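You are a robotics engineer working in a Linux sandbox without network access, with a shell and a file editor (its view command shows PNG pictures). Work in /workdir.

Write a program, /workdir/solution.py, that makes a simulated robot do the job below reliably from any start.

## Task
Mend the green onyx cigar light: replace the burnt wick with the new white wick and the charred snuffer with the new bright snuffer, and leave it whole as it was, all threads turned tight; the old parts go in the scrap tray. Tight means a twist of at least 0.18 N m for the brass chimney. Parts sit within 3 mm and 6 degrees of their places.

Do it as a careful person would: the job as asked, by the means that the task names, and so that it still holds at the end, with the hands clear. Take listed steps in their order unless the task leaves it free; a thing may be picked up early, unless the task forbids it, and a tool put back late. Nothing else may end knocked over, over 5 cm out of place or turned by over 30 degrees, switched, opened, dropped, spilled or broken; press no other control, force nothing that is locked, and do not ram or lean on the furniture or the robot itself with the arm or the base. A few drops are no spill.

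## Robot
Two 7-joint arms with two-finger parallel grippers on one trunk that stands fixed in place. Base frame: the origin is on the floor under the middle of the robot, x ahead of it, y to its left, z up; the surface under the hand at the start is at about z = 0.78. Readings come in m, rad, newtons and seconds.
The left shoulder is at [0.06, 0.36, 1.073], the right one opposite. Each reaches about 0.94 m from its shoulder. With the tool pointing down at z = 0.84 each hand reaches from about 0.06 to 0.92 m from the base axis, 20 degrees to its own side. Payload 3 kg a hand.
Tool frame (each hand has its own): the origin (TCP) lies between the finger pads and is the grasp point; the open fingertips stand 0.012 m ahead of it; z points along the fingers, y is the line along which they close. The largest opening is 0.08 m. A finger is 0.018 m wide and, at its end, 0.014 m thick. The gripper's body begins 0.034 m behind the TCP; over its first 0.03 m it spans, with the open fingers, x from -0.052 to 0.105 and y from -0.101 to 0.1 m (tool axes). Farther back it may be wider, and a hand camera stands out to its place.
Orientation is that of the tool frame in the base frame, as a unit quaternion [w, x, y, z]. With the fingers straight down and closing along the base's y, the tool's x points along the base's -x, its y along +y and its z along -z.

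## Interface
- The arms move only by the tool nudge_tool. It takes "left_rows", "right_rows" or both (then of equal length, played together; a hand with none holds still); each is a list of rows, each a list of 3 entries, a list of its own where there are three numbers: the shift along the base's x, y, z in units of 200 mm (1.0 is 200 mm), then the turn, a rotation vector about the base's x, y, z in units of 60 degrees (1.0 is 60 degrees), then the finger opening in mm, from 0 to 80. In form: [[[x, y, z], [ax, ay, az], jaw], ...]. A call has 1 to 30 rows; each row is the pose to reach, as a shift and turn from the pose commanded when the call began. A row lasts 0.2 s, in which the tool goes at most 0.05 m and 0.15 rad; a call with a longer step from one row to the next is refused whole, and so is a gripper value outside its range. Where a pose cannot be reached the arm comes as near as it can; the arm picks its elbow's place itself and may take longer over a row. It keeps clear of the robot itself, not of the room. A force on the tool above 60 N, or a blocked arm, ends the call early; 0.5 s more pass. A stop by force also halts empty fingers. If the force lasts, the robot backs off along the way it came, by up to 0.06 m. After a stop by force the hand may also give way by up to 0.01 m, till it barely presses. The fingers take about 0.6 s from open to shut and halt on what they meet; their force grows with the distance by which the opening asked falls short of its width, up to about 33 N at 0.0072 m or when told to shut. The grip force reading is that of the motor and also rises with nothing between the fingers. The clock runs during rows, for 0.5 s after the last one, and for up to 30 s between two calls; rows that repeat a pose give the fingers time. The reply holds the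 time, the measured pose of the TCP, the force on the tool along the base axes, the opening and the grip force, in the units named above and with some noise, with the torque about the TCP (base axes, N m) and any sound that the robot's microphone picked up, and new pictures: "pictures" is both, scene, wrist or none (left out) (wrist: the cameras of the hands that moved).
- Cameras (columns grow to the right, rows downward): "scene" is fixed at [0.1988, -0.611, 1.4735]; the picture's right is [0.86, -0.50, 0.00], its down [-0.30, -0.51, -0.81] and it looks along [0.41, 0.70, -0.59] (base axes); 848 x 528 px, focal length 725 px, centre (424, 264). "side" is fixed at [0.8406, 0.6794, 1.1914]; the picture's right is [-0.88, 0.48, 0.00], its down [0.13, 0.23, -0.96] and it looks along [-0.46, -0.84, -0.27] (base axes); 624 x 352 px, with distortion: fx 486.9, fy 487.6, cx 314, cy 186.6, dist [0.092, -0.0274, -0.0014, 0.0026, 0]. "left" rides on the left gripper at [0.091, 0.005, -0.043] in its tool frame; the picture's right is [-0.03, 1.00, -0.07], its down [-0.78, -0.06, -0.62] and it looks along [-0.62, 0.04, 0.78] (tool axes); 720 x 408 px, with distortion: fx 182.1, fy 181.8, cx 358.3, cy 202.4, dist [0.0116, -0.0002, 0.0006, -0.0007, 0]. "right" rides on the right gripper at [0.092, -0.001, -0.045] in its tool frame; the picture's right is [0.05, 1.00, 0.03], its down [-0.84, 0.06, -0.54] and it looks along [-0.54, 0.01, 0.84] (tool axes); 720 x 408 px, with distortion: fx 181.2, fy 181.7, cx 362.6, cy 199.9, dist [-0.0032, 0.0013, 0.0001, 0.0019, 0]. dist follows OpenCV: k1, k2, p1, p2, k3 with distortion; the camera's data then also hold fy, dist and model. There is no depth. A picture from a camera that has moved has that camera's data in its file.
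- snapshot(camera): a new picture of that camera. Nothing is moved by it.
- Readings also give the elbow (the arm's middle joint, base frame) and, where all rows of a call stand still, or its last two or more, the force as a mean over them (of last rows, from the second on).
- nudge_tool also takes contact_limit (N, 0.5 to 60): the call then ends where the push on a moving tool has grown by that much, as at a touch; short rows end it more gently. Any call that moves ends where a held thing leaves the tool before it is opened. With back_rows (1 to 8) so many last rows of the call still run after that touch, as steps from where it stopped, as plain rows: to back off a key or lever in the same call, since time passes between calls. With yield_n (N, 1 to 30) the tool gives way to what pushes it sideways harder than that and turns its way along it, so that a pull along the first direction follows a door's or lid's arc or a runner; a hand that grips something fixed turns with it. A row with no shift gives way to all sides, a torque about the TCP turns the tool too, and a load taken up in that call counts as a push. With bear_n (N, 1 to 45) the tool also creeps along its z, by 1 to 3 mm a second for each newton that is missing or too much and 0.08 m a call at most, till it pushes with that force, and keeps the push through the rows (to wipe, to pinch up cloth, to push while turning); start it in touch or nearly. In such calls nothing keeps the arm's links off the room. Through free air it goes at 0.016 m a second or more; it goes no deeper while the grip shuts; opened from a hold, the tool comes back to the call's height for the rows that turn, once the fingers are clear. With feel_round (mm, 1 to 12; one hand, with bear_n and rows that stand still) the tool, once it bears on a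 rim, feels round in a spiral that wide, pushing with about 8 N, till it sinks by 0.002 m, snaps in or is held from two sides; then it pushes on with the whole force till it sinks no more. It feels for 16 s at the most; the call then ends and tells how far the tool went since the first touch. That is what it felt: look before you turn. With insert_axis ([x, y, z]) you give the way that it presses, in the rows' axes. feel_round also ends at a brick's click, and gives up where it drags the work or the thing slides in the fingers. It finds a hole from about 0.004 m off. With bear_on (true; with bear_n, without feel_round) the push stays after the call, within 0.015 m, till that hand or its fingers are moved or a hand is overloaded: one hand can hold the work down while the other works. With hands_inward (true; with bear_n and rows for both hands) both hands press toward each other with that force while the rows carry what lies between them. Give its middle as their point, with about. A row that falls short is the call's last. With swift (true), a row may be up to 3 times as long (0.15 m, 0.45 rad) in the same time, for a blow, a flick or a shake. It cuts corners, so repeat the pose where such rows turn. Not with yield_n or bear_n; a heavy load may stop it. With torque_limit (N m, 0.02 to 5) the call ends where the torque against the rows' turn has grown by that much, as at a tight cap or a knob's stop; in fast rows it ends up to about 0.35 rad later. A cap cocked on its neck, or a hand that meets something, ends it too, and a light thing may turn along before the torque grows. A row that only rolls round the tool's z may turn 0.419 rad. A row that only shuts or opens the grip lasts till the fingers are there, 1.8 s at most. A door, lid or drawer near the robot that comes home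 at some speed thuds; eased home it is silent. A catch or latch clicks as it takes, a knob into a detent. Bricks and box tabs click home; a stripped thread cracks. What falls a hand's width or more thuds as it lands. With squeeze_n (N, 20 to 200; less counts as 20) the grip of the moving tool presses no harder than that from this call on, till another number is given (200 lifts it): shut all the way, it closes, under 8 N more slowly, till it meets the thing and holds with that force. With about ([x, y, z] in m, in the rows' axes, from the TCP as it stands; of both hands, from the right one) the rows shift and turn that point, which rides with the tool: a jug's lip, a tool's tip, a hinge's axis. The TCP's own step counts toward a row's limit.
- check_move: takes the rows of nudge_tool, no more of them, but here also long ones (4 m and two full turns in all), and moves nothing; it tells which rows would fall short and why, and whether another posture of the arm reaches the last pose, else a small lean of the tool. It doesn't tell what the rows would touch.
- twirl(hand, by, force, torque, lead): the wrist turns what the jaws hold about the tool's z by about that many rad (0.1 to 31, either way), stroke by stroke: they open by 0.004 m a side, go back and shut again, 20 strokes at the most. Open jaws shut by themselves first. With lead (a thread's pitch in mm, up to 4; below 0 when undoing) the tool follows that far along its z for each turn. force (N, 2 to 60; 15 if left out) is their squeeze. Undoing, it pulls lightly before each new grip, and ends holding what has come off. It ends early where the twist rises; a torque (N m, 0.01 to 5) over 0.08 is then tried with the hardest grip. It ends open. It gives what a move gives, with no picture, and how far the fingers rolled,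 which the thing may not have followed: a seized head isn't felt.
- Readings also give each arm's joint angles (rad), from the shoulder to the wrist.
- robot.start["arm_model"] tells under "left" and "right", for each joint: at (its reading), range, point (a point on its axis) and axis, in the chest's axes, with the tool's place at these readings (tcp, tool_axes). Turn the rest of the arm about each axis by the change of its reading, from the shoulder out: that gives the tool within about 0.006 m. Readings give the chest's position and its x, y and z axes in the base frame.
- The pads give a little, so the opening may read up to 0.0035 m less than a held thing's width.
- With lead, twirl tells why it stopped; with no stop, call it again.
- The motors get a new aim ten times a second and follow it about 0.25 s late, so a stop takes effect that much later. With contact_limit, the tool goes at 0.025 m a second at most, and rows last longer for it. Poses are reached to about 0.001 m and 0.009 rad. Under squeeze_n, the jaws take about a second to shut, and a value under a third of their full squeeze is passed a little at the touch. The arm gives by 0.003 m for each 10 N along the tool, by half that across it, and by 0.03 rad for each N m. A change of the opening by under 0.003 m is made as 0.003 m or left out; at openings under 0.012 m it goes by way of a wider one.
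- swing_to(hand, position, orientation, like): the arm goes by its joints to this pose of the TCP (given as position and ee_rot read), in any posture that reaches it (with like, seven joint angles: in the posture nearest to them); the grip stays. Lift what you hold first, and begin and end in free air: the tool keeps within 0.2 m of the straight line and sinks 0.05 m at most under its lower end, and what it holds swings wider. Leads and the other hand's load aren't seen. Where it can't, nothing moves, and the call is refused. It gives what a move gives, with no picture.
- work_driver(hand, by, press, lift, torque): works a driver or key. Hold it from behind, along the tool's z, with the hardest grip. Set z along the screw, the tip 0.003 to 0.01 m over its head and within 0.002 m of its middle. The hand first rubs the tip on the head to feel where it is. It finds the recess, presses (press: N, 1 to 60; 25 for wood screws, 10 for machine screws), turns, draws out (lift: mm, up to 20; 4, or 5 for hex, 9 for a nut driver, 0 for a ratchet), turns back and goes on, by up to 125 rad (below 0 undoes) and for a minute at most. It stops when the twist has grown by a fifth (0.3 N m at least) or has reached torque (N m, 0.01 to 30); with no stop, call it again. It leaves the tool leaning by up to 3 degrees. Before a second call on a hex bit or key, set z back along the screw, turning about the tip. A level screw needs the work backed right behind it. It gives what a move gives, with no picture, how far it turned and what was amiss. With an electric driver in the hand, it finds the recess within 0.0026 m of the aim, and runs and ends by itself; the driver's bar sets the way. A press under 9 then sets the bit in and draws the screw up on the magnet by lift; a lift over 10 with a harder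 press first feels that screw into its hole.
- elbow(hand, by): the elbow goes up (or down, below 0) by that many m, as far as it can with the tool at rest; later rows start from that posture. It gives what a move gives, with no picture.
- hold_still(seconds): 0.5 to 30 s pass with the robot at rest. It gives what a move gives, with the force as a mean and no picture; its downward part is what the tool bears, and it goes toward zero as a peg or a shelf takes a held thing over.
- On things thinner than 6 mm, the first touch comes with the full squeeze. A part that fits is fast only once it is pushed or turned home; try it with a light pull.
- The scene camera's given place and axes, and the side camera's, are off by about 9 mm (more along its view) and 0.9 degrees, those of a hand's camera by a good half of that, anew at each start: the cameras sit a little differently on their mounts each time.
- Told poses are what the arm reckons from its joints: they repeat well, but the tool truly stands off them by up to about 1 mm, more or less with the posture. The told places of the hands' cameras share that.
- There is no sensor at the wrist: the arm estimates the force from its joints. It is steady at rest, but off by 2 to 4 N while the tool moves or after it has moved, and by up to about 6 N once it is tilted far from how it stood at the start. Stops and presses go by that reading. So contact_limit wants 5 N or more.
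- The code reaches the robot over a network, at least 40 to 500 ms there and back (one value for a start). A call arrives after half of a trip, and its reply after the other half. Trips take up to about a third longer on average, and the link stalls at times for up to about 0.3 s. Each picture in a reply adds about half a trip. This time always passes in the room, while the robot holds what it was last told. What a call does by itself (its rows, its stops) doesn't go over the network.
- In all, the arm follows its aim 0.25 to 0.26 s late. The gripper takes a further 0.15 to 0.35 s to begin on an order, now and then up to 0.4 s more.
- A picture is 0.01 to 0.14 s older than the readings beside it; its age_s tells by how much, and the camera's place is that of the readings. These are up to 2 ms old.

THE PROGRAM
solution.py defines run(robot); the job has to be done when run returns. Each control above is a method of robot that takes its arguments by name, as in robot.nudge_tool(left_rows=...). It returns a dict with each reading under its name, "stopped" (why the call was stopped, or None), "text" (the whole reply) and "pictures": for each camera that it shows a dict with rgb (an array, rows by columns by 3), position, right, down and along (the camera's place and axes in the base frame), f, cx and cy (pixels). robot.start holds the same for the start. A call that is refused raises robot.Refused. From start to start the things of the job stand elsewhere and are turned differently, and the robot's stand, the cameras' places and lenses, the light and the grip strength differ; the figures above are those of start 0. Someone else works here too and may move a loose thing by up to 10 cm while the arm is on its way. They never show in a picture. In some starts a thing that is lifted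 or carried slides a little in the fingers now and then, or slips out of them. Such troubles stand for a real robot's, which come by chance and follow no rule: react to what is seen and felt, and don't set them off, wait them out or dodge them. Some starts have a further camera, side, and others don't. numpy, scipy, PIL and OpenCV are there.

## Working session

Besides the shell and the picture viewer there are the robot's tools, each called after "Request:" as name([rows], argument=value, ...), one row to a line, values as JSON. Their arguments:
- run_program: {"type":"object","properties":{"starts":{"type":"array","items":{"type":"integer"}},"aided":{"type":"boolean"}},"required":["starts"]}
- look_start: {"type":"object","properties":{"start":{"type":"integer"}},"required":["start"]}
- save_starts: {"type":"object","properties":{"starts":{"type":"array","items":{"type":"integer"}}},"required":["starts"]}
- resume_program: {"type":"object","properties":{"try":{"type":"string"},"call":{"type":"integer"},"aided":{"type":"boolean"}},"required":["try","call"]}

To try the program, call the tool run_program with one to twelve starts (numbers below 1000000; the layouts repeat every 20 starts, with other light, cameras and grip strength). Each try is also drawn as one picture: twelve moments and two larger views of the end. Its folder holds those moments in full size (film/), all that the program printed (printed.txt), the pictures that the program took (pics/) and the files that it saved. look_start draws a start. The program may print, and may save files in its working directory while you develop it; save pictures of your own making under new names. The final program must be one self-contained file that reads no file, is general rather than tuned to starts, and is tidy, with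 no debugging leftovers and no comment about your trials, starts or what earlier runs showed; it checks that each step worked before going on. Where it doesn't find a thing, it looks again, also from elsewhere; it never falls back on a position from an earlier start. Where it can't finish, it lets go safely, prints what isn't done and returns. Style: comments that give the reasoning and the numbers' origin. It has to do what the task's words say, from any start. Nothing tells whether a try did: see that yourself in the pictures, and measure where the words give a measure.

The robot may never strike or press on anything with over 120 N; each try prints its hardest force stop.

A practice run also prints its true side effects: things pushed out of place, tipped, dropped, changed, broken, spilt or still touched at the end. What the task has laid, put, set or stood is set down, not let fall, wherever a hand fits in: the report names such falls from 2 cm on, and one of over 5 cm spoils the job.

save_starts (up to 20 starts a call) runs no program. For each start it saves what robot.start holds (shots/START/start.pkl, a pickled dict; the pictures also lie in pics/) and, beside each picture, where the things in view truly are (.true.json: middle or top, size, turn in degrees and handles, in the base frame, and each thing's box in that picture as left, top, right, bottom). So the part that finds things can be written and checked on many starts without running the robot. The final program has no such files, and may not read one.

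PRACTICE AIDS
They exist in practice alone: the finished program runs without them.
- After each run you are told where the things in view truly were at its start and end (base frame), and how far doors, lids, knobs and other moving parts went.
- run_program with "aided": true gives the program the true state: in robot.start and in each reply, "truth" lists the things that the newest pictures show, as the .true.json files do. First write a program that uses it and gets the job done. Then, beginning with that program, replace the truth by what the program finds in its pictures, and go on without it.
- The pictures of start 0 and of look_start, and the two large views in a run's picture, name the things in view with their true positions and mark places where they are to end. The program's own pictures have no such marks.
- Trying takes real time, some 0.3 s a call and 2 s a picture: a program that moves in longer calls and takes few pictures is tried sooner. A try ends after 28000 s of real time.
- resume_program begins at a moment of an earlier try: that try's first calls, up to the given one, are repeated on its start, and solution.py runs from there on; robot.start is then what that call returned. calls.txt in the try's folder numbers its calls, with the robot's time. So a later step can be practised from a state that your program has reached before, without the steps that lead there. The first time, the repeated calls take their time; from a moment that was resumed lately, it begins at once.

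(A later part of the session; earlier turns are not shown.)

```bash
cd /workdir && ls runs/046_start78 runs/046_start78/pics && cat runs/046_start78/printed.txt && cat runs/046_start78/calls.txt | cut -c1-200 && cat src/40_cameras.py
```

```text
runs/046_start78:
calls.txt
film
film.png
pics
printed.txt
solution.py

runs/046_start78/pics:
000_left.json
000_left.png
000_right.json
000_right.png
000_scene.json
000_scene.png
000_side.json
000_side.png
002_right.json
002_right.png
004_left.json
004_left.png
007_right.json
007_right.png
009_left.json
009_left.png
011_right.json
011_right.png
014_left.json
014_left.png
Stopped, as the board was not found. Not done: scrap the charred snuffer, park the chimney, park the collar, scrap the burnt wick, mount the white wick, mount the collar, mount the chimney, mount the bright snuffer, review the charred snuffer, review the burnt wick
1 1.9 s nudge_tool
2 2.2 s snapshot
3 3.6 s nudge_tool
4 3.9 s snapshot
5 6.1 s nudge_tool
6 6.4 s snapshot
7 8.1 s nudge_tool
8 8.3 s snapshot
9 11.0 s nudge_tool
10 11.2 s snapshot
11 13.2 s nudge_tool
12 13.5 s snapshot


# ----------------------------------------------------------------- cameras

class View:
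    """One picture with its camera. A hand's view also knows the gripper in it."""

    def __init__(self, picture, mount=None, screens=()):
        self.rgb = np.ascontiguousarray(picture["rgb"], np.uint8)
        u, _, vt = np.linalg.svd(np.array([picture[key] for key in ("right", "down", "along")]).T)
        self.told = Pose(picture["position"], u @ vt)
        self.pose = self.told * (mount or Pose())
        self.focal = np.array([picture["f"], picture.get("fy", picture["f"])], float)
        self.centre = np.array([picture["cx"], picture["cy"]], float)
        self.distortion = np.array(picture.get("dist", np.zeros(5)), float)
        self.screens = list(screens)

    def project(self, points):
        """Pixels of points; far outside the picture where the lens model ends."""
        local = self.pose.inner(points)
        depth = np.maximum(local[..., 2], 1e-4)
        x, y = local[..., 0] / depth, local[..., 1] / depth
        k1, k2, p1, p2, k3 = self.distortion
        r2 = x * x + y * y
        gain = 1 + r2 * (k1 + r2 * (k2 + r2 * k3))
        pixels = np.stack([x * gain + 2 * p1 * x * y + p2 * (r2 + 2 * x * x),
                           y * gain + 2 * p2 * x * y + p1 * (r2 + 2 * y * y)], -1)
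        # Beyond 58 degrees off the axis the polynomial may fold back.
        return np.where(r2[..., None] < 2.6, pixels * self.focal + self.centre, -1000)

    def shows(self, pixels):
        return ((pixels > 2) & (pixels < np.array(self.rgb.shape[1::-1]) - 3)).all(-1)

    @staticmethod
    def read(image, pixels):
        """An image's values at a table of pixels; 0 outside."""
        return cv2.remap(image, pixels.astype(np.float32), None, cv2.INTER_LINEAR)

    @cached_property
    def gradients(self):
        """The colour gradient's products xx, yy and xy at each pixel.

        The root of the brightness makes edges in shadow count as well.
        """
        image = cv2.GaussianBlur(np.sqrt(self.rgb.astype(np.float32) + 10), None, 0.6)
        gx, gy = (cv2.Scharr(image, -1, *order) / 32 for order in ((1, 0), (0, 1)))
        return np.dstack([(gx * gx).sum(2), (gy * gy).sum(2), (gx * gy).sum(2)])

    @cached_property
    def grain(self):
        """The gradient that noise and plain textures reach; an edge has more."""
        return max(2.5 * float(np.sqrt(np.median(self.gradients[::3, ::3, :2].sum(2)))), 0.2)

    @cached_property
    def bearings(self):
        """Cosine and sine of twice the edge's angle, fading out where there is no edge.

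        Compared with an expected edge this gives 1 on a match and 0 on average
        in clutter, however strong.
        """
        xx, yy, xy = cv2.split(cv2.GaussianBlur(self.gradients, None, 0.6))
        return np.dstack([xx - yy, 2 * xy]) / (xx + yy + self.grain ** 2)[..., None]

    @cached_property
    def green(self):
        """Felt: hues from 90 to 185 degrees leave room for any colour cast."""
        hsv = cv2.cvtColor(cv2.blur(self.rgb, (3, 3)), cv2.COLOR_RGB2HSV)
        return cv2.inRange(hsv, (45, 35, 20), (92, 255, 255)) // 255


def level_grid(centre, half, step):
    """A square table of points on the level plane through centre."""
    offsets = np.arange(-half, half, step)
    return centre + grid(offsets, offsets, [0.0]).reshape(len(offsets), -1, 3)


def disc(radius):
    return cv2.getStructuringElement(cv2.MORPH_ELLIPSE, (2 * int(radius) + 1,) * 2)


def find_mount(views, centre):
    """How a hand's camera truly sits against its told place, from its own pictures.

    Two lines of sight to one spot must meet. The spots are matched in pictures
    redrawn as from above, where wood grain looks alike from all sides.
    """
    sift = cv2.SIFT_create(2500, contrastThreshold=0.012, enable_precise_upscale=True)
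    plane = level_grid(centre, 0.33, MM)
    spots = []
    for view in views:
        pixels = view.project(plane)
        above = view.read(cv2.cvtColor(view.rgb, cv2.COLOR_RGB2GRAY), pixels)
        keys, marks = sift.detectAndCompute(
            above, cv2.erode(view.shows(pixels).astype("u1"), np.ones((15, 15))))
        if len(keys) > 10:
            points = plane[0, 0] + MM * np.array([(key.pt[1], key.pt[0], 0) for key in keys])
            spots.append((view.told, unit(view.pose.inner(points)), marks))
    pairs = [(a.p, a.R, rays_a[best.queryIdx], b.p, b.R, rays_b[best.trainIdx])
             for (a, rays_a, marks_a), (b, rays_b, marks_b) in itertools.combinations(spots, 2)
             for best, second in cv2.BFMatcher().knnMatch(marks_a, marks_b, k=2)
             if best.distance < 0.75 * second.distance]
    if len(pairs) < 60:
        raise Trouble("the hand's pictures have too little in common")
    pa, Ra, ray_a, pb, Rb, ray_b = map(np.array, zip(*pairs))

    def misses(x):
        """The angle by which each pair of lines misses."""
        a = np.einsum("nij,nj->ni", Ra, ray_a @ turn(x[3:]).T)
        b = np.einsum("nij,nj->ni", Rb, ray_b @ turn(x[3:]).T)
        base = pb - pa + (Rb - Ra) @ x[:3]
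        return (np.cross(a, b) * base).sum(1) / np.sqrt(
            (np.cross(a, base) ** 2 + np.cross(b, base) ** 2).sum(1) + 1e-12)

    x = np.zeros(6)
    for gate, noise in ((0.08, 0.01), (0.02, 0.003), (0.008, 0.0015)):     # false matches drop out
        good = abs(misses(x)) < gate
        x = least_squares(lambda x: misses(x)[good], x, loss="cauchy", f_scale=noise).x
    log("mount", len(pairs), good.sum(), x[:3] / MM, x[3:] / DEG, np.median(abs(misses(x)[good])) * 1000)  # DEV
    return Pose(x[:3], turn(x[3:]))


def find_felt(views):
    """Roughly, the board's pose and scale, from its green felt.

    Its height is the one at which the views agree best on where the green is.
    """
    def votes(z, step):
        plane = level_grid(np.array([0.6, 0, z]), 0.55, step)     # all that the arms reach
        pixels = [view.project(plane) for view in views]
        return (plane, sum(view.read(view.green, p).astype(int) for view, p in zip(views, pixels)),
                sum(view.shows(p) for view, p in zip(views, pixels)))

    def felt(green, shown, step):
        """The largest green patch; pieces that a thing on the board parts count as one."""
        mask = cv2.morphologyEx(((green >= 2) & (2 * green > shown)).astype("u1"),
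                                cv2.MORPH_OPEN, disc(0.012 / step))
        labels = cv2.connectedComponents(cv2.dilate(mask, disc(0.06 / step)))[1]
        return mask & (labels == np.bincount(labels.ravel(), mask.ravel()).argmax())

    def agreement(z):
        _, green, shown = votes(z, 0.008)
        near = cv2.dilate(felt(green, shown, 0.008), disc(10)) > 0
        return (green * (green - 1))[near].sum() / ((green * (shown - 1))[near].sum() + 500)

    plane, green, shown = votes(max(np.arange(0.6, 0.95, 0.006), key=agreement), 0.003)
    points = plane[felt(green, shown, 0.003) > 0]
    if len(points) * 0.003 ** 2 < 0.02:     # m2: a quarter of the felt
        raise Trouble("the green board is not in sight")
    corners = cv2.boxPoints(cv2.minAreaRect(points[:, :2].astype(np.float32)))
    long_side = max(corners[1] - corners[0], corners[2] - corners[1], key=np.linalg.norm)
    scale = float(np.linalg.norm(long_side)) / FELT_LENGTH
    if not 0.8 < scale / MM < 1.2:          # a wrong height would show as a wrong size
        raise Trouble("the green patch does not have the board's size")
    yaw = azimuth_of(long_side) % np.pi - np.pi / 2
    return Pose((*corners.mean(0), points[0, 2]), turn(yaw * Z)), scale
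```

```bash
cd /workdir && cat src/65_looking.py
```

```text
# ----------------------------------------------------------------- looking

class Lookout:
    """Keeps the bench up to date from the hands' pictures."""

    # Camera azimuth and lean in degrees, and how far to the hand's own side it looks (m).
    # Both angles vary widely, which is what reveals the camera's mount.
    SURVEY = ((180, -10, 0.06), (120, -10, 0.08), (60, -15, 0.05),
              (150, 20, 0.05), (180, -30, 0.0), (225, 10, 0.02))
    SURE = 0.5      # half of a thing's edges borne out; chance gives 0

    def __init__(self, rig, bench):
        self.rig, self.bench = rig, bench
        self.lighter_views = []     # close ones, as long as the lighter has not been touched

    def use(self, hand, *supposed):
        """Clears the way for a hand; returns the space that it then has."""
        other = hand.other
        if np.linalg.norm(other.pose.p - other.rest.p) > 0.03:
            Space(self.bench, other, others=[hand, *supposed]).travel(other.rest)
        return Space(self.bench, hand, others=[other, *supposed])

    def survey(self, hand):
        """Six views of the whole work place from above its clutter."""
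        space, middle, views = self.use(hand), self.bench.board.pose.p, []
        if not hand.load:
            hand.jaw = 0.08
        for azimuth, lean, aside in self.SURVEY:
            pose = aimed(hand, tool_down(hand.side * azimuth * DEG, lean * DEG),
                         middle + (0.03, hand.side * aside, 0), Space.CLUTTER_HEIGHT + 0.03, 0.6)
            nearer = np.arange(0, 0.2, 0.03)
            _, poses = cheapest(space, [pose + way * unit((hand.rest.p - pose.p) * (1, 1, 0))
                                        for way in nearer], 0.08, 10 * nearer)
            if poses:
                space.travel(*poses)
                views.append(hand.look())
        if not hand.mount:
            hand.mount = find_mount(views, middle - BOARD_THICKNESS * MM * Z)
            for view in views:
                view.pose = view.told * hand.mount
        return views

    def close_views(self, part, hands=None, slant=0.0):
        """Two close views of a part by the first hand that can get them, and that hand."""
        seated = self.bench.seated(part)    # it may be there after all, so that place is spared too
        for hand in hands or self.rig.hands:
            if viewpoints(self.use(hand, seated), part, slant):
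                if not hand.mount:
                    self.survey(hand)
                space, views, hand.jaw = self.use(hand, seated), [], 0.08
                for pose in viewpoints(space, part, slant):
                    space.travel(pose)
                    views.append(hand.look())
                return views, hand
        return [], None

    # --- the things that stay

    def find_board(self):
        pictures = self.rig.robot.start["pictures"]
        views = [View(pictures[name]) for name in ("scene", "left", "right")]
        for ahead in (0.5, 0.6, 0.42):
            for hand in self.rig.hands:     # at the height they start at, which is clear
                point = ahead, 0.24 * hand.side, hand.pose.p[2]
                hand.go(Pose(point, tool_down(np.pi, -15 * DEG)))
                views.append(hand.look())
            with contextlib.suppress(Trouble):
                self.bench.board.pose, self.bench.board.scale = find_felt(views)
                return
        raise Trouble("the board was not found")

    def find_lighter(self, views):
        bench = self.bench
        pose, scale = find_felt(views)
        boards = [fit([bench.board.at(pose * Pose(R=turn(half * Z)), scale)], views, (),
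                      0.01, 0.02, (0, 0, 0.1), 0.1) for half in (0, np.pi)]
        board, = max(boards, key=lambda board: match(board, views))
        bench.board.pose, bench.board.scale = board.pose, board.scale
        lighter = bench.lighter.at(Pose(board.outer(LIGHTER_ON_BOARD), board.pose.R), board.scale)
        bench.set_lighter(best_shift([lighter], views, 0.105, 0.003).pose, board.scale)
        log("board", match([board], views), board.scale / MM, err(board))  # DEV
        self.refit_lighter(views, 0.002, 0.01)

    def refit_lighter(self, views, height=0.0, growth=0.0):
        """Follows the lighter, which has play in its cleats."""
        bench = self.bench
        whole = fit([bench.lighter, *bench.stack], views, [bench.board], 0.003,
                    (0.005, 0.005, height), (0, 0, 0.03), growth)
        shift = whole[0].pose.p - bench.lighter.pose.p
        log("lighter", len(views), match(whole, views[-1:], [bench.board]), shift / MM, err(whole[0]))  # DEV
        if match(whole, views[-1:], [bench.board]) < 0.4 * self.SURE:
            raise Moved("the lighter is not where it was")
        bench.board.pose = bench.board.pose + shift * (Z if growth else 1)
        bench.set_lighter(whole[0].pose, whole[0].scale)

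    def find_tray(self, views):
        tray, score = find_tray(self.bench, views)
        log("tray", score, err(tray))  # DEV
        if score < self.SURE:
            raise Trouble("the tray was not found")
        self.bench.tray = tray

    def tray_has_moved(self, hand):
        """Looks whether the tray is still under the hand, and finds it anew if not."""
        tray, view = self.bench.tray, hand.look()
        screens = self.bench.things(tray)
        seen = fit([tray], [view], screens, 0.003, (0.002, 0.002, 0), (0, 0, 0.03))
        log("tray there", match(seen, [view], screens))  # DEV
        if match(seen, [view], screens) > self.SURE / 2:
            return False
        self.find_tray(self.survey(hand))
        return True

    def find_things(self):
        """Looks the work place over with one hand after the other, till one finds it all."""
        for hand in 2 * self.rig.hands:
            try:
                return self.look_over(hand)
            except Trouble as trouble:
                print(f"Trouble while looking round: {trouble}.")
        raise Trouble("the things of the job were not found")

    def look_over(self, hand):
        """Finds everything from afar, and the lighter from close by as well."""
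        bench, views = self.bench, self.survey(hand)
        self.find_lighter(views)
        self.find_tray(views)
        for part in (bench.new_snuffer, bench.new_wick):
            if part not in bench.stack:
                found = find_part(bench, part, views)
                part.pose = found[0][0].pose if found else None
                log(part.name, [round(s, 2) for _, s in found[:4]], err(part))  # DEV
        self.refit_lighter(views + self.close_views(bench.seated(bench.chimney))[0], 0.002, 0.01)

    # --- the parts

    def inspect(self, part):
        """Looks at where a part belongs, from so low that it would stand out against the room."""
        self.lighter_views, _ = self.close_views(self.bench.seated(part), slant=25 * DEG)
        self.refit_lighter(self.lighter_views)

    def look_at_seat(self, part):
        """Finds out whether a part is the top one on the lighter, and how it sits there."""
        bench = self.bench
        if part in bench.stack:
            bench.stack.remove(part)
        part.pose = bench.seated(part).pose
        self.inspect(part)
        seat, screens, views = bench.seated(part), bench.things(part), self.lighter_views
        raised = [seat.at(seat.pose + rise * MM * Z) for rise in range(0, 25, 2)]
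        perched = best_shift(raised[2:], views, 0.014, 0.002)     # if dropped, it may be on a rim
        fits = [fit([guess], views, screens, 0.002, 0.002, (0.05, 0.05, 0))
                for guess in (*raised[:7:2], perched)]
        scores = [match(seen, views, screens) for seen in fits]
        scores[-1] -= 0.1       # what a search gains by chance
        seen, = fits[np.argmax(scores) if max(scores) > scores[0] + 0.08 else 0]    # in doubt, down
        log("seat", part.name, np.array(scores), (seen.middle - seat.middle) / MM, seen.pose.tilt / DEG, err(seen))  # DEV
        # The new wick's edges are faint, brass against brass, but it covers the neck's hole.
        if (not neck_is_open(bench.lighter, views) if part is bench.new_wick
                else max(scores) > 0.7 * self.SURE):
            part.pose = seen.pose
            bench.stack.append(part)

    def guesses(self, part, views):
        """Where a part may be: where it was, elsewhere in the newest views, or farther off."""
        if part.pose:
            fall = part.underside - self.bench.floor(part.middle)
            yield part.at(part.pose + -fall * (fall > 0.02) * Z)
        for hand in (None, *self.rig.hands):
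            wider, tried = self.survey(hand) if hand else views, []
            for guess, score in find_part(self.bench, part, wider) if wider else ():
                if (score > 0.6 * self.SURE and len(tried) < 3
                        and all(np.linalg.norm(guess.middle - spot) > 0.02 for spot in tried)):
                    tried.append(guess.middle)
                    log("guess", score, err(guess))  # DEV
                    yield guess

    def locate(self, part, hands=None):
        """Finds a loose part exactly, from close by; returns the views and whose they are."""
        bench, views = self.bench, []
        for guess in self.guesses(part, views):
            part.pose = guess.pose
            views[:], hand = self.close_views(part, hands)
            seen, score = settle(bench, part, views)
            score += 0.1 * (score > self.SURE)      # in doubt it has stayed as it was
            for _ in range(2):      # the second round reaches on from the first one's best
                spot = np.array([*seen.middle[:2], bench.floor(seen.middle)])
                tries = [try_rest(bench, part, spot, tilt * DEG, views) for tilt in part.rests]
                seen, score = max([(seen, score), *tries], key=lambda pair: pair[1])
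            log("locate", part.name, np.array([s for _, s in tries]), score, tone_step(seen, views), err(seen))  # DEV
            # The tone has to add its share, but for the collar, which mirrors the felt.
            if score > self.SURE + 0.13 * (part is not bench.collar):
                if part is bench.chimney:
                    seen = max(seen, seen.end_for_end(), key=partial(beading, views=views))
                    log("beads", beading(seen, views), beading(seen.end_for_end(), views), err(seen))  # DEV
                part.pose = seen.pose
                return views, hand
            part.pose = None
        raise Trouble(f"the {part.name} was not found")

    def confirm(self, part, views):
        """Checks that a loose part is where it is thought to be, if the newest view can tell."""
        seen, _ = settle(self.bench, part, views)
        score = likeness(self.bench, seen, views[-1:])
        log("confirm", part.name, score, (seen.middle - part.middle) / MM, err(seen))  # DEV
        view = views[-1]
        hidden = hidden_share(part, view.pose.p, self.bench.things(part) + view.screens)
        if score < self.SURE / 2 and hidden < 0.5:
            raise Trouble(f"the {part.name} is not where it was")
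        part.pose = seen.pose
```

View /workdir/runs/046_start78/film.png

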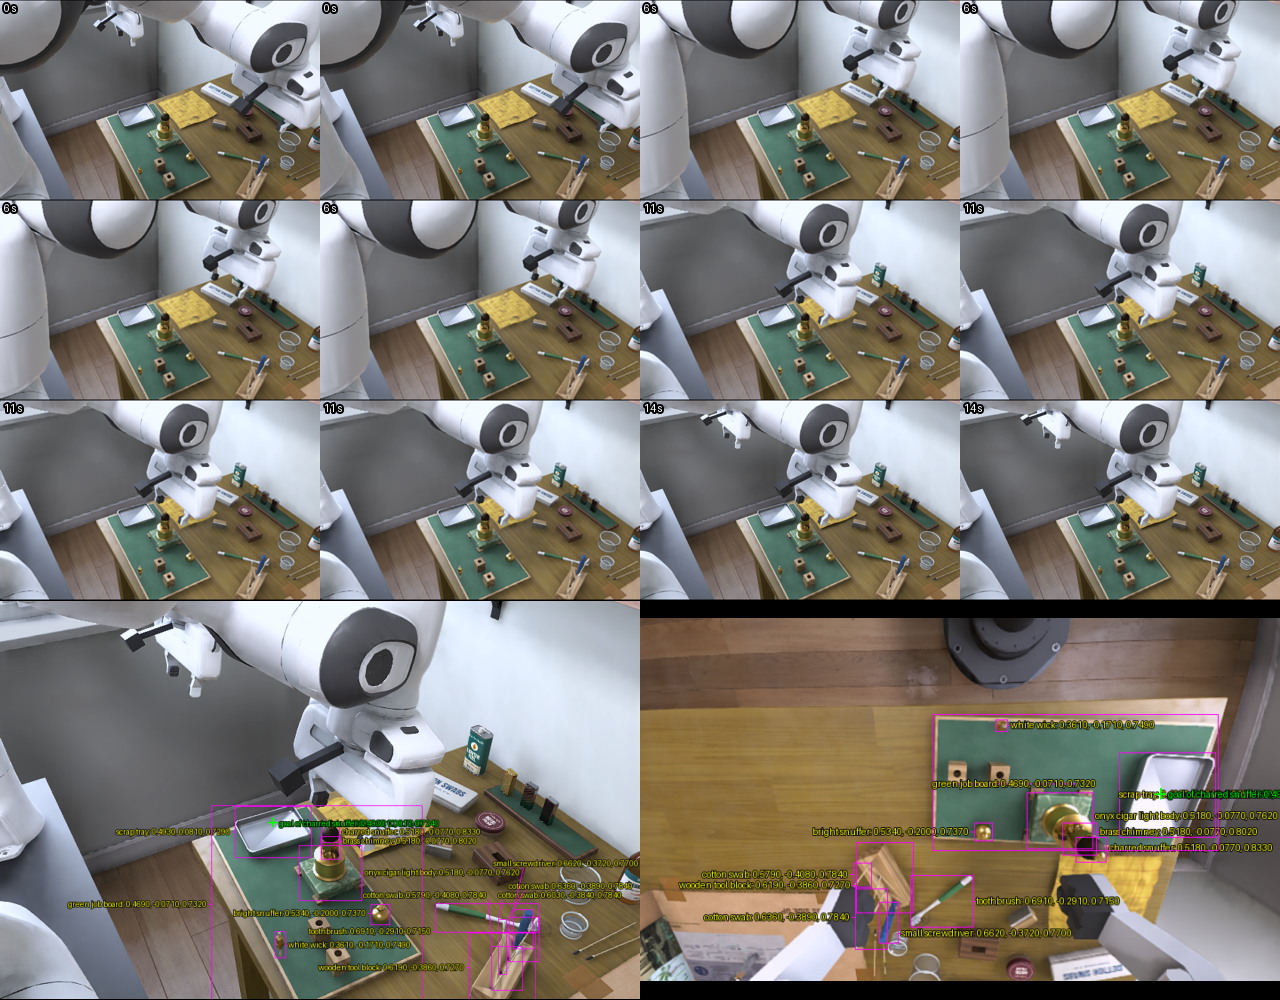

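```bash
cd /workdir && cat dev/py; cat dev/rec.py; cat dev/t_felt.py; ls shots | tr '\n' ' '; ls runs | tr '\n' ' '; python3 - <<'E'
import cv2, numpy as np, glob
fs=sorted(glob.glob('runs/046_start78/pics/*.png'))
ims=[]
for f in fs:
    if 'side' in f: continue
    im=cv2.imread(f); hsv=cv2.cvtColor(cv2.blur(im,(3,3)),cv2.COLOR_BGR2HSV)
    m=cv2.inRange(hsv,(45,35,20),(92,255,255))
    ims.append(np.hstack([cv2.resize(im,(540,306)),cv2.resize(cv2.cvtColor(m,cv2.COLOR_GRAY2BGR),(270,306))]))
ims.append(ims[0]*0)
cv2.imwrite('v/a.jpg',np.vstack([np.hstack(ims[i:i+2]) for i in range(0,6,2)]))
E
```

```text
#!/bin/bash
# run a script from stdin or file with rec.* imported
cd /workdir; PYTHONPATH=/workdir/dev:$PYTHONPATH OMP_NUM_THREADS=1 OPENBLAS_NUM_THREADS=1 python3 "$@"
import sys,pickle,glob,time; sys.path.insert(0,'/workdir/dev')
from sol import *
def fat(rep):
    rep=dict(rep); rep['pictures']={k:{**p,'rgb':cv2.imdecode(p['rgb'],1)} for k,p in rep['pictures'].items()}; return rep
def load(d):
    """start, list of dict(call,cam,pic,tool,gap,truth)"""
    first,calls=pickle.load(open(f'/workdir/runs/{d}/calls.pkl','rb')); st=dict(first); T={t['name']:t for t in first.get('truth') or []}; S=[]
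    for i,(n,kw,rep) in enumerate(calls):
        st.update(rep); T.update({t['name']:t for t in rep.get('truth') or []})
        for k,p in fat(rep)['pictures'].items():
            tool=Pose(st[k+'_position'],Rotation.from_quat(np.roll(st[k+'_ee_rot'],-1)).as_matrix()) if k in('left','right') else None
            S.append(dict(call=i+1,cam=k,pic=p,tool=tool,gap=st.get(k+'_finger_gap'),truth=dict(T),st=dict(st)))
    return fat(first),S
def view(s,mount=None): return View(s['pic'],mount,[gripper(s['tool'],s['gap'])] if s['tool'] else [])
def sheet(ims,cols,f='/workdir/v/a.jpg'):
    H=max(i.shape[0] for i in ims);W=max(i.shape[1] for i in ims); ims=[cv2.copyMakeBorder(i,0,H-i.shape[0],0,W-i.shape[1],0) for i in ims]
    while len(ims)%cols: ims.append(ims[0]*0)
    cv2.imwrite(f,np.vstack([np.hstack(ims[i:i+cols]) for i in range(0,len(ims),cols)]),[cv2.IMWRITE_JPEG_QUALITY,92])
def overlay(v,things,size=360,screens=(),label='',pad=1.25):
    c=v.project(np.vstack([t.cloud() for t in things])); c=c[c[:,0]>-900]
    if not len(c): return np.zeros((size,size,3),'u1')
    m=(c.min(0)+c.max(0))/2; k=size/(np.ptp(c,axis=0).max()*pad)
    im=cv2.warpAffine(v.rgb[...,::-1],np.array([[k,0,size/2-k*m[0]],[0,k,size/2-k*m[1]]]),(size,size),flags=cv2.INTER_CUBIC)
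    for t in things:
        P,_=t.edges(v.pose.p,[o for o in things if o is not t]+v.screens+list(screens))
        for p in (v.project(P)-m)*k+size/2: cv2.circle(im,tuple((p*8).astype(int)),8,(255,0,255),-1,cv2.LINE_AA,3)
    cv2.putText(im,str(label),(3,14),0,.5,(0,0,255),1); return im
import os
def survey(d):
    """calibrated survey views of an x_survey run + truth bench"""
    st,S=load(d); T=S[-1]['truth']; b=Bench(); o=T['onyx cigar light body']; g=T['green job board']; s=max(g['size'])/403
    b.set_lighter(Pose([*o['centre'][:2],o['foot_top_z'][0]],turn((o['yaw']+90)*DEG*Z)),s); b.board.pose=Pose([*g['centre'][:2],o['foot_top_z'][0]],b.lighter.pose.R); b.board.scale=s
    f=f'/workdir/runs/{d}/mount.pkl'
    if not os.path.exists(f):
        M={k:find_mount([view(x) for x in S[i:i+6]],b.board.pose.p-.011*Z) for k,i in(('left',2),('right',8))}; pickle.dump({k:(m.p,m.R) for k,m in M.items()},open(f,'wb'))
    M={k:Pose(*m) for k,m in pickle.load(open(f,'rb')).items()}
    return b,[view(x,M[x['cam']]) for x in S[2:]],S[2:]
RUNS=[f'016_start{i}' for i in(0,1,2,5,7,12,13,19)]
def gridim(im,x0,y0,k,step=10,lab=2):
    """rows = first coord from x0, cols = second from y0, k px per mm"""
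    im=np.ascontiguousarray(im.clip(0,255).astype('u1')); o=im.copy()
    for i in range(int(np.ceil(x0/step)),int((x0+im.shape[0]/k)/step)+1):
        r=int(round((i*step-x0)*k)); cv2.line(o,(0,r),(im.shape[1],r),(255,255,255),1)
    for i in range(int(np.ceil(y0/step)),int((y0+im.shape[1]/k)/step)+1):
        r=int(round((i*step-y0)*k)); cv2.line(o,(r,0),(r,im.shape[0]),(255,255,255),1)
    im=cv2.addWeighted(im,.8,o,.2,0)
    for i in range(-400,400,step*lab):
        cv2.putText(im,str(i),(0,int((i-x0)*k)+4),0,.38,(0,0,255)); cv2.putText(im,str(i),(int((i-y0)*k)-10,10),0,.38,(0,0,255))
    return im
def refine(make,x,cases,rounds=2,free=None):
    """coordinate descent on profile numbers; cases = [[part,views,screens]]"""
    x=np.array(x,float)
    def put(x):
        L=make(x)
        for c in cases: c[0]=c[0].at(c[0].pose); c[0].shapes=(*c[0].shapes[:-1],L); c[0].lathe=L
    def cost(x):
        put(x); t=n=0
        for p,V,sc in cases:
            for v in V:
                P,px,nr,w=seen_edges([p],v,sc)
                if not len(P): continue
                k=v.focal[0]/np.linalg.norm(P.mean(0)-v.pose.p)*MM; win=max(1,.7*k); o,s=nearest_edges(v,px,nr,win); t+=(w*s*np.exp(-.5*(o/(.6*win))**2)).sum()*k; n+=w.sum()*k
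        return -t/n
    for r in range(rounds):
        for i in free or range(len(x)):
            ds=np.array([-.8,-.4,-.2,0,.2,.4,.8])/(1+r*.5); cs=[cost(x+d*np.eye(len(x))[i])+.002*abs(d) for d in ds]; x[i]+=ds[np.argmin(cs)]
        print(round(cost(x),3),x)
        for c in cases: c[0]=fit([c[0]],c[1],c[2],.001,(.003,.003,.0005),(.03,.03,.1))[0]
    return x

from functools import lru_cache
@lru_cache(2)
def raw(d): return pickle.load(open(f'/workdir/runs/{d}/calls.pkl','rb'))
def job_at(d,call):
    """Job with the readings after that call and the beliefs at the next one"""
    first,calls=raw(d); st=fat(first)
    class R: start=st; Refused=KeyError
    j=Job(R); b=j.bench
    for n,kw,rep in calls[:call]: j.rig.readings.update(rep)
    s=calls[min(call,len(calls)-1)][2]['state']; P=lambda p:p and Pose(*p); N={t.name:t for t in (b.board,b.tray,b.lighter,*b.parts)}
    for n,t in N.items(): t.pose,t.scale=P(s['things'][n][0]),s['things'][n][1]
    b.stack=[N[n] for n in s['stack']]
    for h in j.rig.hands:
        m,h.jaw,l=s['hands'][h.name]; h.mount=P(m); h.load=l and N[l[0]].at(P(l[1]))
    return j
def view_at(d,call):
    j=job_at(d,call-1); n,kw,rep=raw(d)[1][call-1]; h=getattr(j.rig,kw['camera']); m=h.mount or getattr(job_at(d,9999).rig,h.name).mount
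    return View(fat(rep)['pictures'][h.name],m,[h.body()]+([h.held()] if h.load else []))
def shots(d,upto=9999): return [i+1 for i,c in enumerate(raw(d)[1][:upto]) if c[0]=='snapshot']
def lines(d,key): return [(int(l[1:l.index(']')]),l.strip()) for l in open(f'/workdir/runs/{d}/log.txt') if key in l and l[0]=='[']
def path(d):
    """(call, hand, pose, gap) for every row"""
    first,calls=raw(d); st=dict(first)
    for i,(n,kw,rep) in enumerate(calls):
        for h in('right','left'):
            p=Pose(st[h+'_position'],Rotation.from_quat(np.roll(st[h+'_ee_rot'],-1)).as_matrix())
            for r in kw.get(h+'_rows',[]): yield i+1,h,Pose(p.p+np.array(r[0])*.2,turn(np.array(r[1])*60*DEG)@p.R),max(r[2]*MM,st[h+'_finger_gap'])
        st.update(rep)
import sys,pickle,json,glob,time; sys.path.insert(0,'/workdir/dev')
from sol import *
for s in range(20):
    st=pickle.load(open(f'shots/{s}/start.pkl','rb')); T={}
    for f in glob.glob(f'shots/{s}/pics/*.true.json'):
        for t in json.load(open(f))['things']: T[t['name']]=t
    o=T['onyx cigar light body']; sc=o['size'][0]/.08; b=dict(centre=np.array(o['centre'])-.048*sc*heading((o['yaw']+90)*DEG),yaw=o['yaw']+90,size=[.403*sc]); t=time.time()
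    V=[View(p) for k,p in st['pictures'].items() if k!='side']
    try: P,l=find_felt(V)
    except Trouble as e: print(s,e); continue
    print(s,(P.p-[*b['centre'][:2],T['onyx cigar light body']['foot_top_z'][0]])*1000,round(P.yaw/DEG),b['yaw'],round(l/max(b['size']),2),round(time.time()-t,1),np.array(st['right_position'])-P.p)
0 1 10 11 12 13 14 15 16 17 18 19 2 3 4 5 6 7 8 9 002_start0 003_start12 004_start11 005_start11 006_start11 007_start11 008_start11 009_start11 010_start11 011_start11 012_start11 013_start11 014_start11 015_start0 015_start14 016_start0 016_start1 016_start12 016_start13 016_start19 016_start2 016_start5 016_start7 017_start0 017_start2 018_start2 019_start2 020_start2 021_start2 022_start2 023_start1 023_start3 023_start4 023_start5 023_start6 023_start7 023_start8 023_start9 024_start2 025_start2 026_start2 027_start2 028_start0 028_start2 029_start0 029_start2 030_start2 031_start0 032_start0 033_start0 034_start1 034_start12 034_start2 034_start5 035_start12 035_start14 035_start16 035_start19 035_start7 035_start9 036_start10 036_start14 036_start15 036_start16 036_start19 036_start7 037_start11 037_start13 037_start14 037_start16 037_start17 037_start18 037_start3 037_start4 037_start6 037_start8 038_start21 038_start23 038_start25 038_start32 038_start40 038_start6 039_start40 039_start42 039_start44 039_start47 039_start49 039_start51 040_start60 040_start61 040_start62 040_start63 040_start64 040_start65 040_start66 040_start67 040_start68 040_start69 041_start69 042_start69 043_start64 044_start64 045_start64 046_start70 046_start71 046_start72 046_start73 046_start74 046_start75 046_start76 046_start77 046_start78 046_start79 
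```

View /workdir/v/a.jpg

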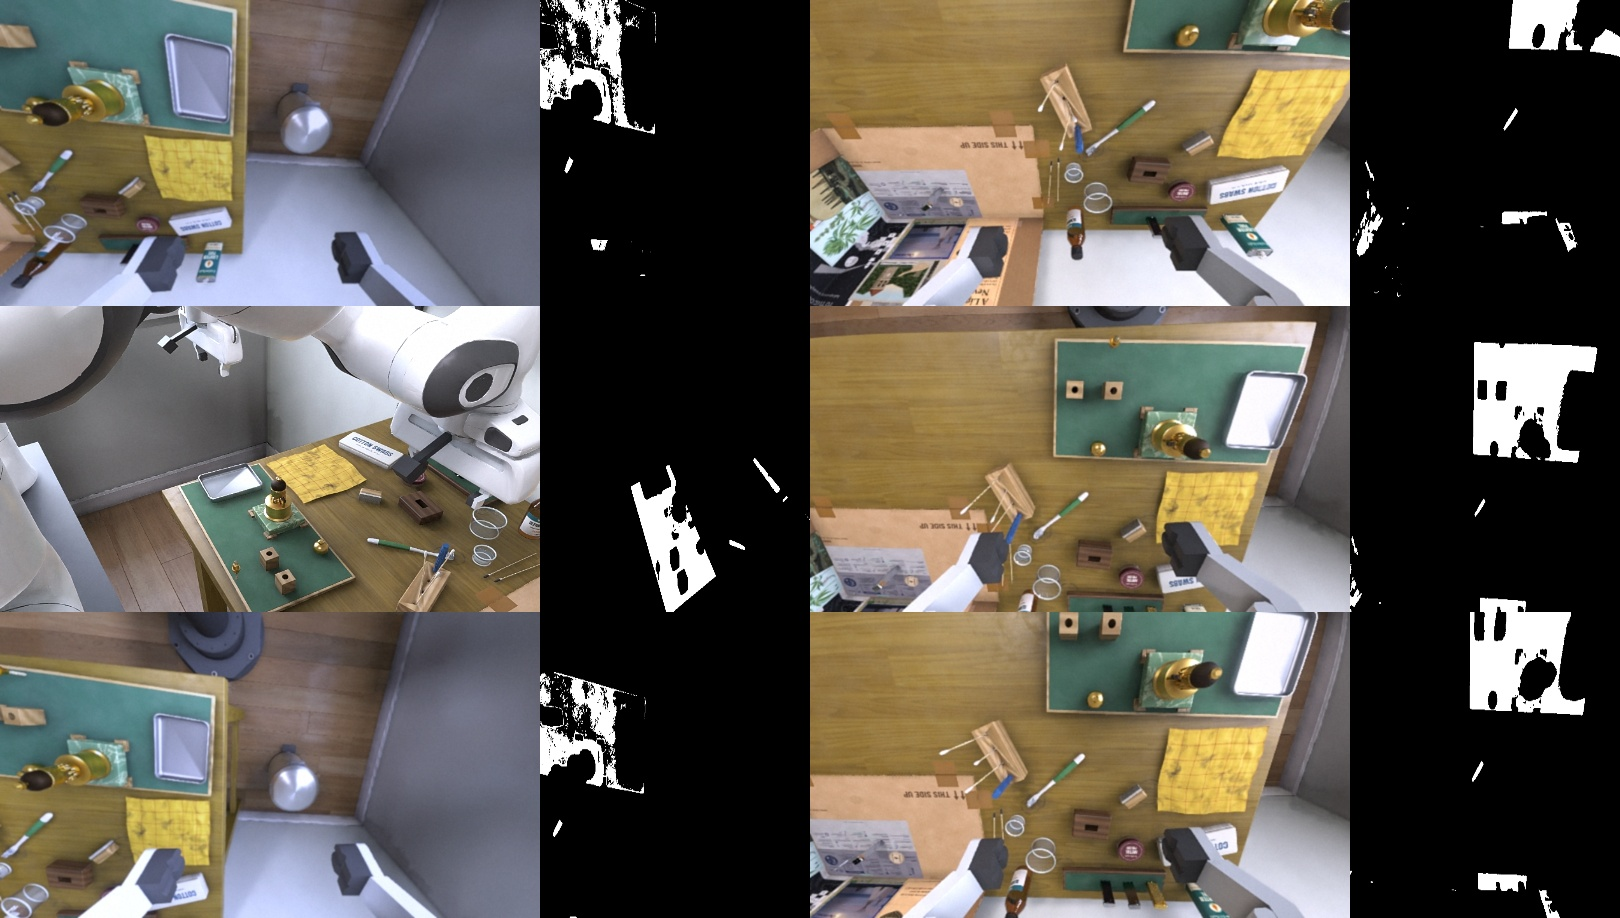

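```bash
cd /workdir && cat runs/046_start78/pics/000_left.json; cat > /tmp/h.py <<'E'
import cv2, numpy as np, glob, re
seen=set(); rows=[]
for d in sorted(glob.glob('runs/*'))+sorted(glob.glob('shots/*')):
    s=int(re.findall(r'\d+',d)[-1])
    if s in seen: continue
    fs=glob.glob(d+'/pics/000_scene.png')
    if not fs: continue
    seen.add(s); out=[]
    for cam in('scene','left','right'):
        im=cv2.imread(f'{d}/pics/000_{cam}.png'); hsv=cv2.cvtColor(cv2.blur(im,(3,3)),cv2.COLOR_BGR2HSV)
        m=cv2.inRange(hsv,(40,60,30),(102,255,255)); m=cv2.erode(m,np.ones((7,7)))
        n,l,st,_=cv2.connectedComponentsWithStats(m)
        if n<2: out.append('-'); continue
        m=l==1+st[1:,4].argmax(); h=hsv[m]
        out.append(f"{cam} n{m.sum():6d} h{2*np.percentile(h[:,0],2):4.0f}{2*np.median(h[:,0]):4.0f}{2*np.percentile(h[:,0],98):4.0f} s{np.median(h[:,1]):4.0f}")
    rows.append((s,' | '.join(out)))
for s,o in sorted(rows): print(s,o)
E
python3 /tmp/h.py
```

```text
{"position": [0.4386, 0.1887, 1.0514], "right": [-0.0317, 0.999, 0.0313], "down": [0.8602, 0.0113, 0.5099], "along": [0.509, 0.0431, -0.8597], "f": 227.5, "cx": 363.7, "cy": 204.6, "fy": 227.3, "dist": [0.0228, -0.0078, 0.0011, -0.0019, 0], "model": "radial", "age_s": 0.123}0 scene n  4842 h 138 146 150 s  71 | left n 10170 h 114 118 124 s  67 | right n    18 h 136 136 140 s  63
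1 scene n 15275 h  98 126 130 s  78 | left n  5822 h 140 144 146 s  81 | right n 12516 h 128 146 150 s  81
2 scene n 15937 h 146 164 170 s  74 | left n  8883 h 140 146 150 s  67 | right n  8163 h 152 164 168 s  69
3 scene n 13154 h 106 124 130 s  73 | left n 10462 h 144 148 152 s  86 | right n  5252 h 130 136 140 s  70
4 scene n 23536 h 140 150 156 s  95 | left n 13839 h 128 136 140 s  72 | right n 24530 h 116 138 142 s  85
5 scene n 14800 h 102 126 132 s  72 | left n  9361 h 126 142 144 s  94 | right n  5163 h 154 156 160 s  87
6 scene n  4748 h 130 134 138 s  67 | left n  1901 h 136 140 148 s  71 | right n  9770 h 150 158 160 s  75
7 scene n 10336 h 100 120 124 s  68 | left n 19602 h 156 160 164 s  91 | right n  1133 h 142 144 148 s  65
8 scene n 12029 h 128 132 134 s  75 | left n  9029 h 152 156 158 s  90 | right n 19144 h 134 144 146 s  84
9 scene n  6780 h 122 130 134 s  76 | left n 19242 h 108 118 124 s  71 | right n  6035 h 126 132 136 s  69
10 scene n 17543 h 110 142 146 s  84 | left n  5126 h 132 142 146 s  68 | right n  2867 h 140 148 150 s  86
11 scene n  6785 h 142 146 152 s  80 | left n 20982 h 154 160 162 s  82 | right n 20801 h 134 150 158 s  89
12 scene n 15305 h 148 152 162 s  82 | left n 13237 h 140 142 146 s  68 | right n 19259 h 104 120 124 s  81
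13 scene n  5089 h 142 148 152 s  73 | left n 25575 h 118 136 140 s  83 | right n  1103 h 136 140 144 s  67
14 scene n  5096 h 102 132 138 s  69 | left n  6772 h 144 150 154 s  91 | right n  3321 h 140 142 146 s  65
15 scene n  4482 h 120 126 128 s  73 | left n 27389 h 118 126 130 s  77 | right n 16687 h  98 140 146 s  89
16 scene n 23013 h 142 154 156 s  84 | left n 23200 h 130 136 140 s  79 | right n  2674 h 134 136 140 s  64
17 scene n 19865 h 126 148 156 s  88 | left n 11356 h 128 144 148 s  93 | right n 34900 h 144 158 164 s  89
18 scene n 16740 h 108 130 136 s  70 | left n  3263 h 128 132 142 s  70 | right n 16448 h 136 152 158 s  99
19 scene n  6706 h 132 140 144 s  87 | left n  7518 h 138 144 148 s  84 | right n  4597 h 128 132 136 s  65
21 scene n  2861 h 144 146 150 s  65 | left n 13477 h 152 156 160 s  79 | right n  7302 h 152 156 162 s  71
23 scene n 13024 h 116 142 144 s  76 | left n  7161 h 136 142 144 s  86 | right n 14017 h 132 146 150 s  84
25 scene n  9632 h 122 130 134 s  72 | left n 11807 h 144 148 150 s  98 | right n 16209 h 120 140 142 s  82
32 scene n 22186 h 136 150 156 s  80 | left n 25967 h 134 140 146 s  73 | right n 15760 h 118 138 142 s  89
40 scene n 10750 h 104 134 138 s  76 | left n 12344 h 148 152 154 s  70 | right n 14850 h 100 138 142 s  76
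42 scene n 10952 h 134 144 150 s  73 | left n 22123 h 114 138 142 s  80 | right n 12796 h 138 152 158 s  79
44 scene n 11594 h 142 152 158 s  96 | left n 12841 h 132 142 146 s  76 | right n  8751 h 134 144 150 s  78
47 scene n 18016 h 104 144 146 s  91 | left n 14813 h 138 142 146 s  76 | right n 20176 h 120 136 138 s  74
49 scene n 12136 h 102 142 146 s  91 | left n 10969 h 144 150 154 s  80 | right n  3277 h 140 150 152 s  80
51 scene n 25149 h 104 138 142 s  89 | left n  3769 h 132 138 142 s  78 | right n  8636 h 106 130 136 s  69
60 scene n 12332 h 152 154 156 s  74 | left n 17743 h 160 162 166 s  81 | right n  3877 h 142 144 148 s  66
61 scene n 13428 h 112 132 136 s  78 | left n  8399 h 138 144 146 s  74 | right n 11133 h 126 140 144 s  75
62 scene n 17027 h 146 156 162 s  85 | left n 16875 h 136 144 148 s  79 | right n 10421 h 126 142 148 s  92
63 scene n 13671 h 132 142 146 s  87 | left n  5174 h 140 148 152 s  85 | right n 10125 h 142 154 158 s  85
64 scene n 10135 h 132 136 140 s  72 | left n 18872 h 140 144 146 s  87 | right n 16117 h 126 130 134 s  69
65 scene n 14820 h 136 144 150 s  75 | left n 11272 h 126 134 138 s  70 | right n  5255 h 110 134 138 s  83
66 scene n   347 h 150 154 156 s 108 | left n  1671 h 134 140 144 s  70 | right n 24902 h 116 138 142 s  83
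67 scene n 12714 h 138 142 146 s  86 | left n 10695 h 128 134 136 s  67 | right n  8274 h 142 146 148 s  70
68 scene n 20587 h 138 146 154 s  80 | left n  4825 h 140 144 146 s  66 | right n  9342 h 136 146 150 s  79
69 scene n 18506 h 108 132 136 s  81 | left n  9787 h 146 150 154 s  83 | right n  9059 h 116 142 148 s  83
70 scene n   470 h 146 148 150 s  64 | left n  8984 h 132 142 146 s  74 | right n  5636 h 144 150 154 s  69
71 scene n  5130 h 138 146 150 s  70 | left n 25414 h 140 150 154 s  77 | right n 18118 h 130 148 154 s  83
72 scene n 14163 h 132 140 142 s  68 | left n 22492 h 132 136 140 s  71 | right n 11861 h 132 144 146 s  74
73 scene n 12170 h 134 139 144 s  77 | left n  8935 h 124 140 144 s  76 | right n 12538 h 119 144 148 s  74
74 scene n 17433 h 144 148 156 s  75 | left n  7711 h 120 134 138 s  72 | right n 27029 h 122 144 148 s  83
75 scene n 21926 h 130 144 148 s  78 | left n 21287 h 134 140 144 s  82 | right n 19434 h 130 146 148 s  82
76 scene n  4586 h 142 146 150 s  67 | left n  8003 h  88 100 112 s  67 | right n 13723 h 136 146 150 s  71
77 scene n 17839 h 120 138 144 s  75 | left n  2264 h 134 138 142 s  67 | right n  1059 h 132 136 138 s  64
78 scene n 17407 h 146 156 160 s  75 | left n 27167 h 180 184 190 s  96 | right n  7099 h 146 156 160 s  78
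79 scene n 19259 h 148 156 162 s  75 | left n 21849 h 136 140 144 s  72 | right n 18864 h 132 142 146 s  72
```

Request:
save_starts(starts=[500,501,502,503,504,505,506,507,508,509,510,511,512,513,514,515,516,517,518,519])

```text
shots/500: start.pkl, pics/000_scene.true.json, pics/000_right.true.json, pics/000_left.true.json, pics/000_side.true.json
shots/501: start.pkl, pics/000_scene.true.json, pics/000_right.true.json, pics/000_left.true.json, pics/000_side.true.json
shots/502: start.pkl, pics/000_scene.true.json, pics/000_right.true.json, pics/000_left.true.json, pics/000_side.true.json
shots/503: start.pkl, pics/000_scene.true.json, pics/000_right.true.json, pics/000_left.true.json, pics/000_side.true.json
shots/504: start.pkl, pics/000_scene.true.json, pics/000_right.true.json, pics/000_left.true.json, pics/000_side.true.json
shots/505: start.pkl, pics/000_scene.true.json, pics/000_right.true.json, pics/000_left.true.json, pics/000_side.true.json
shots/506: start.pkl, pics/000_scene.true.json, pics/000_right.true.json, pics/000_left.true.json, pics/000_side.true.json
shots/507: start.pkl, pics/000_scene.true.json, pics/000_right.true.json, pics/000_left.true.json, pics/000_side.true.json
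shots/508: start.pkl, pics/000_scene.true.json, pics/000_right.true.json, pics/000_left.true.json, pics/000_side.true.json
shots/509: start.pkl, pics/000_scene.true.json, pics/000_right.true.json, pics/000_left.true.json, pics/000_side.true.json
shots/510: start.pkl, pics/000_scene.true.json, pics/000_right.true.json, pics/000_left.true.json, pics/000_side.true.json
shots/511: start.pkl, pics/000_scene.true.json, pics/000_right.true.json, pics/000_left.true.json, pics/000_side.true.json
shots/512: start.pkl, pics/000_scene.true.json, pics/000_right.true.json, pics/000_left.true.json, pics/000_side.true.json
shots/513: start.pkl, pics/000_scene.true.json, pics/000_right.true.json, pics/000_left.true.json, pics/000_side.true.json
shots/514: start.pkl, pics/000_scene.true.json, pics/000_right.true.json, pics/000_left.true.json, pics/000_side.true.json
shots/515: start.pkl, pics/000_scene.true.json, pics/000_right.true.json, pics/000_left.true.json, pics/000_side.true.json
shots/516: start.pkl, pics/000_scene.true.json, pics/000_right.true.json, pics/000_left.true.json, pics/000_side.true.json
shots/517: start.pkl, pics/000_scene.true.json, pics/000_right.true.json, pics/000_left.true.json, pics/000_side.true.json
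shots/518: start.pkl, pics/000_scene.true.json, pics/000_right.true.json, pics/000_left.true.json, pics/000_side.true.json
shots/519: start.pkl, pics/000_scene.true.json, pics/000_right.true.json, pics/000_left.true.json, pics/000_side.true.json
```

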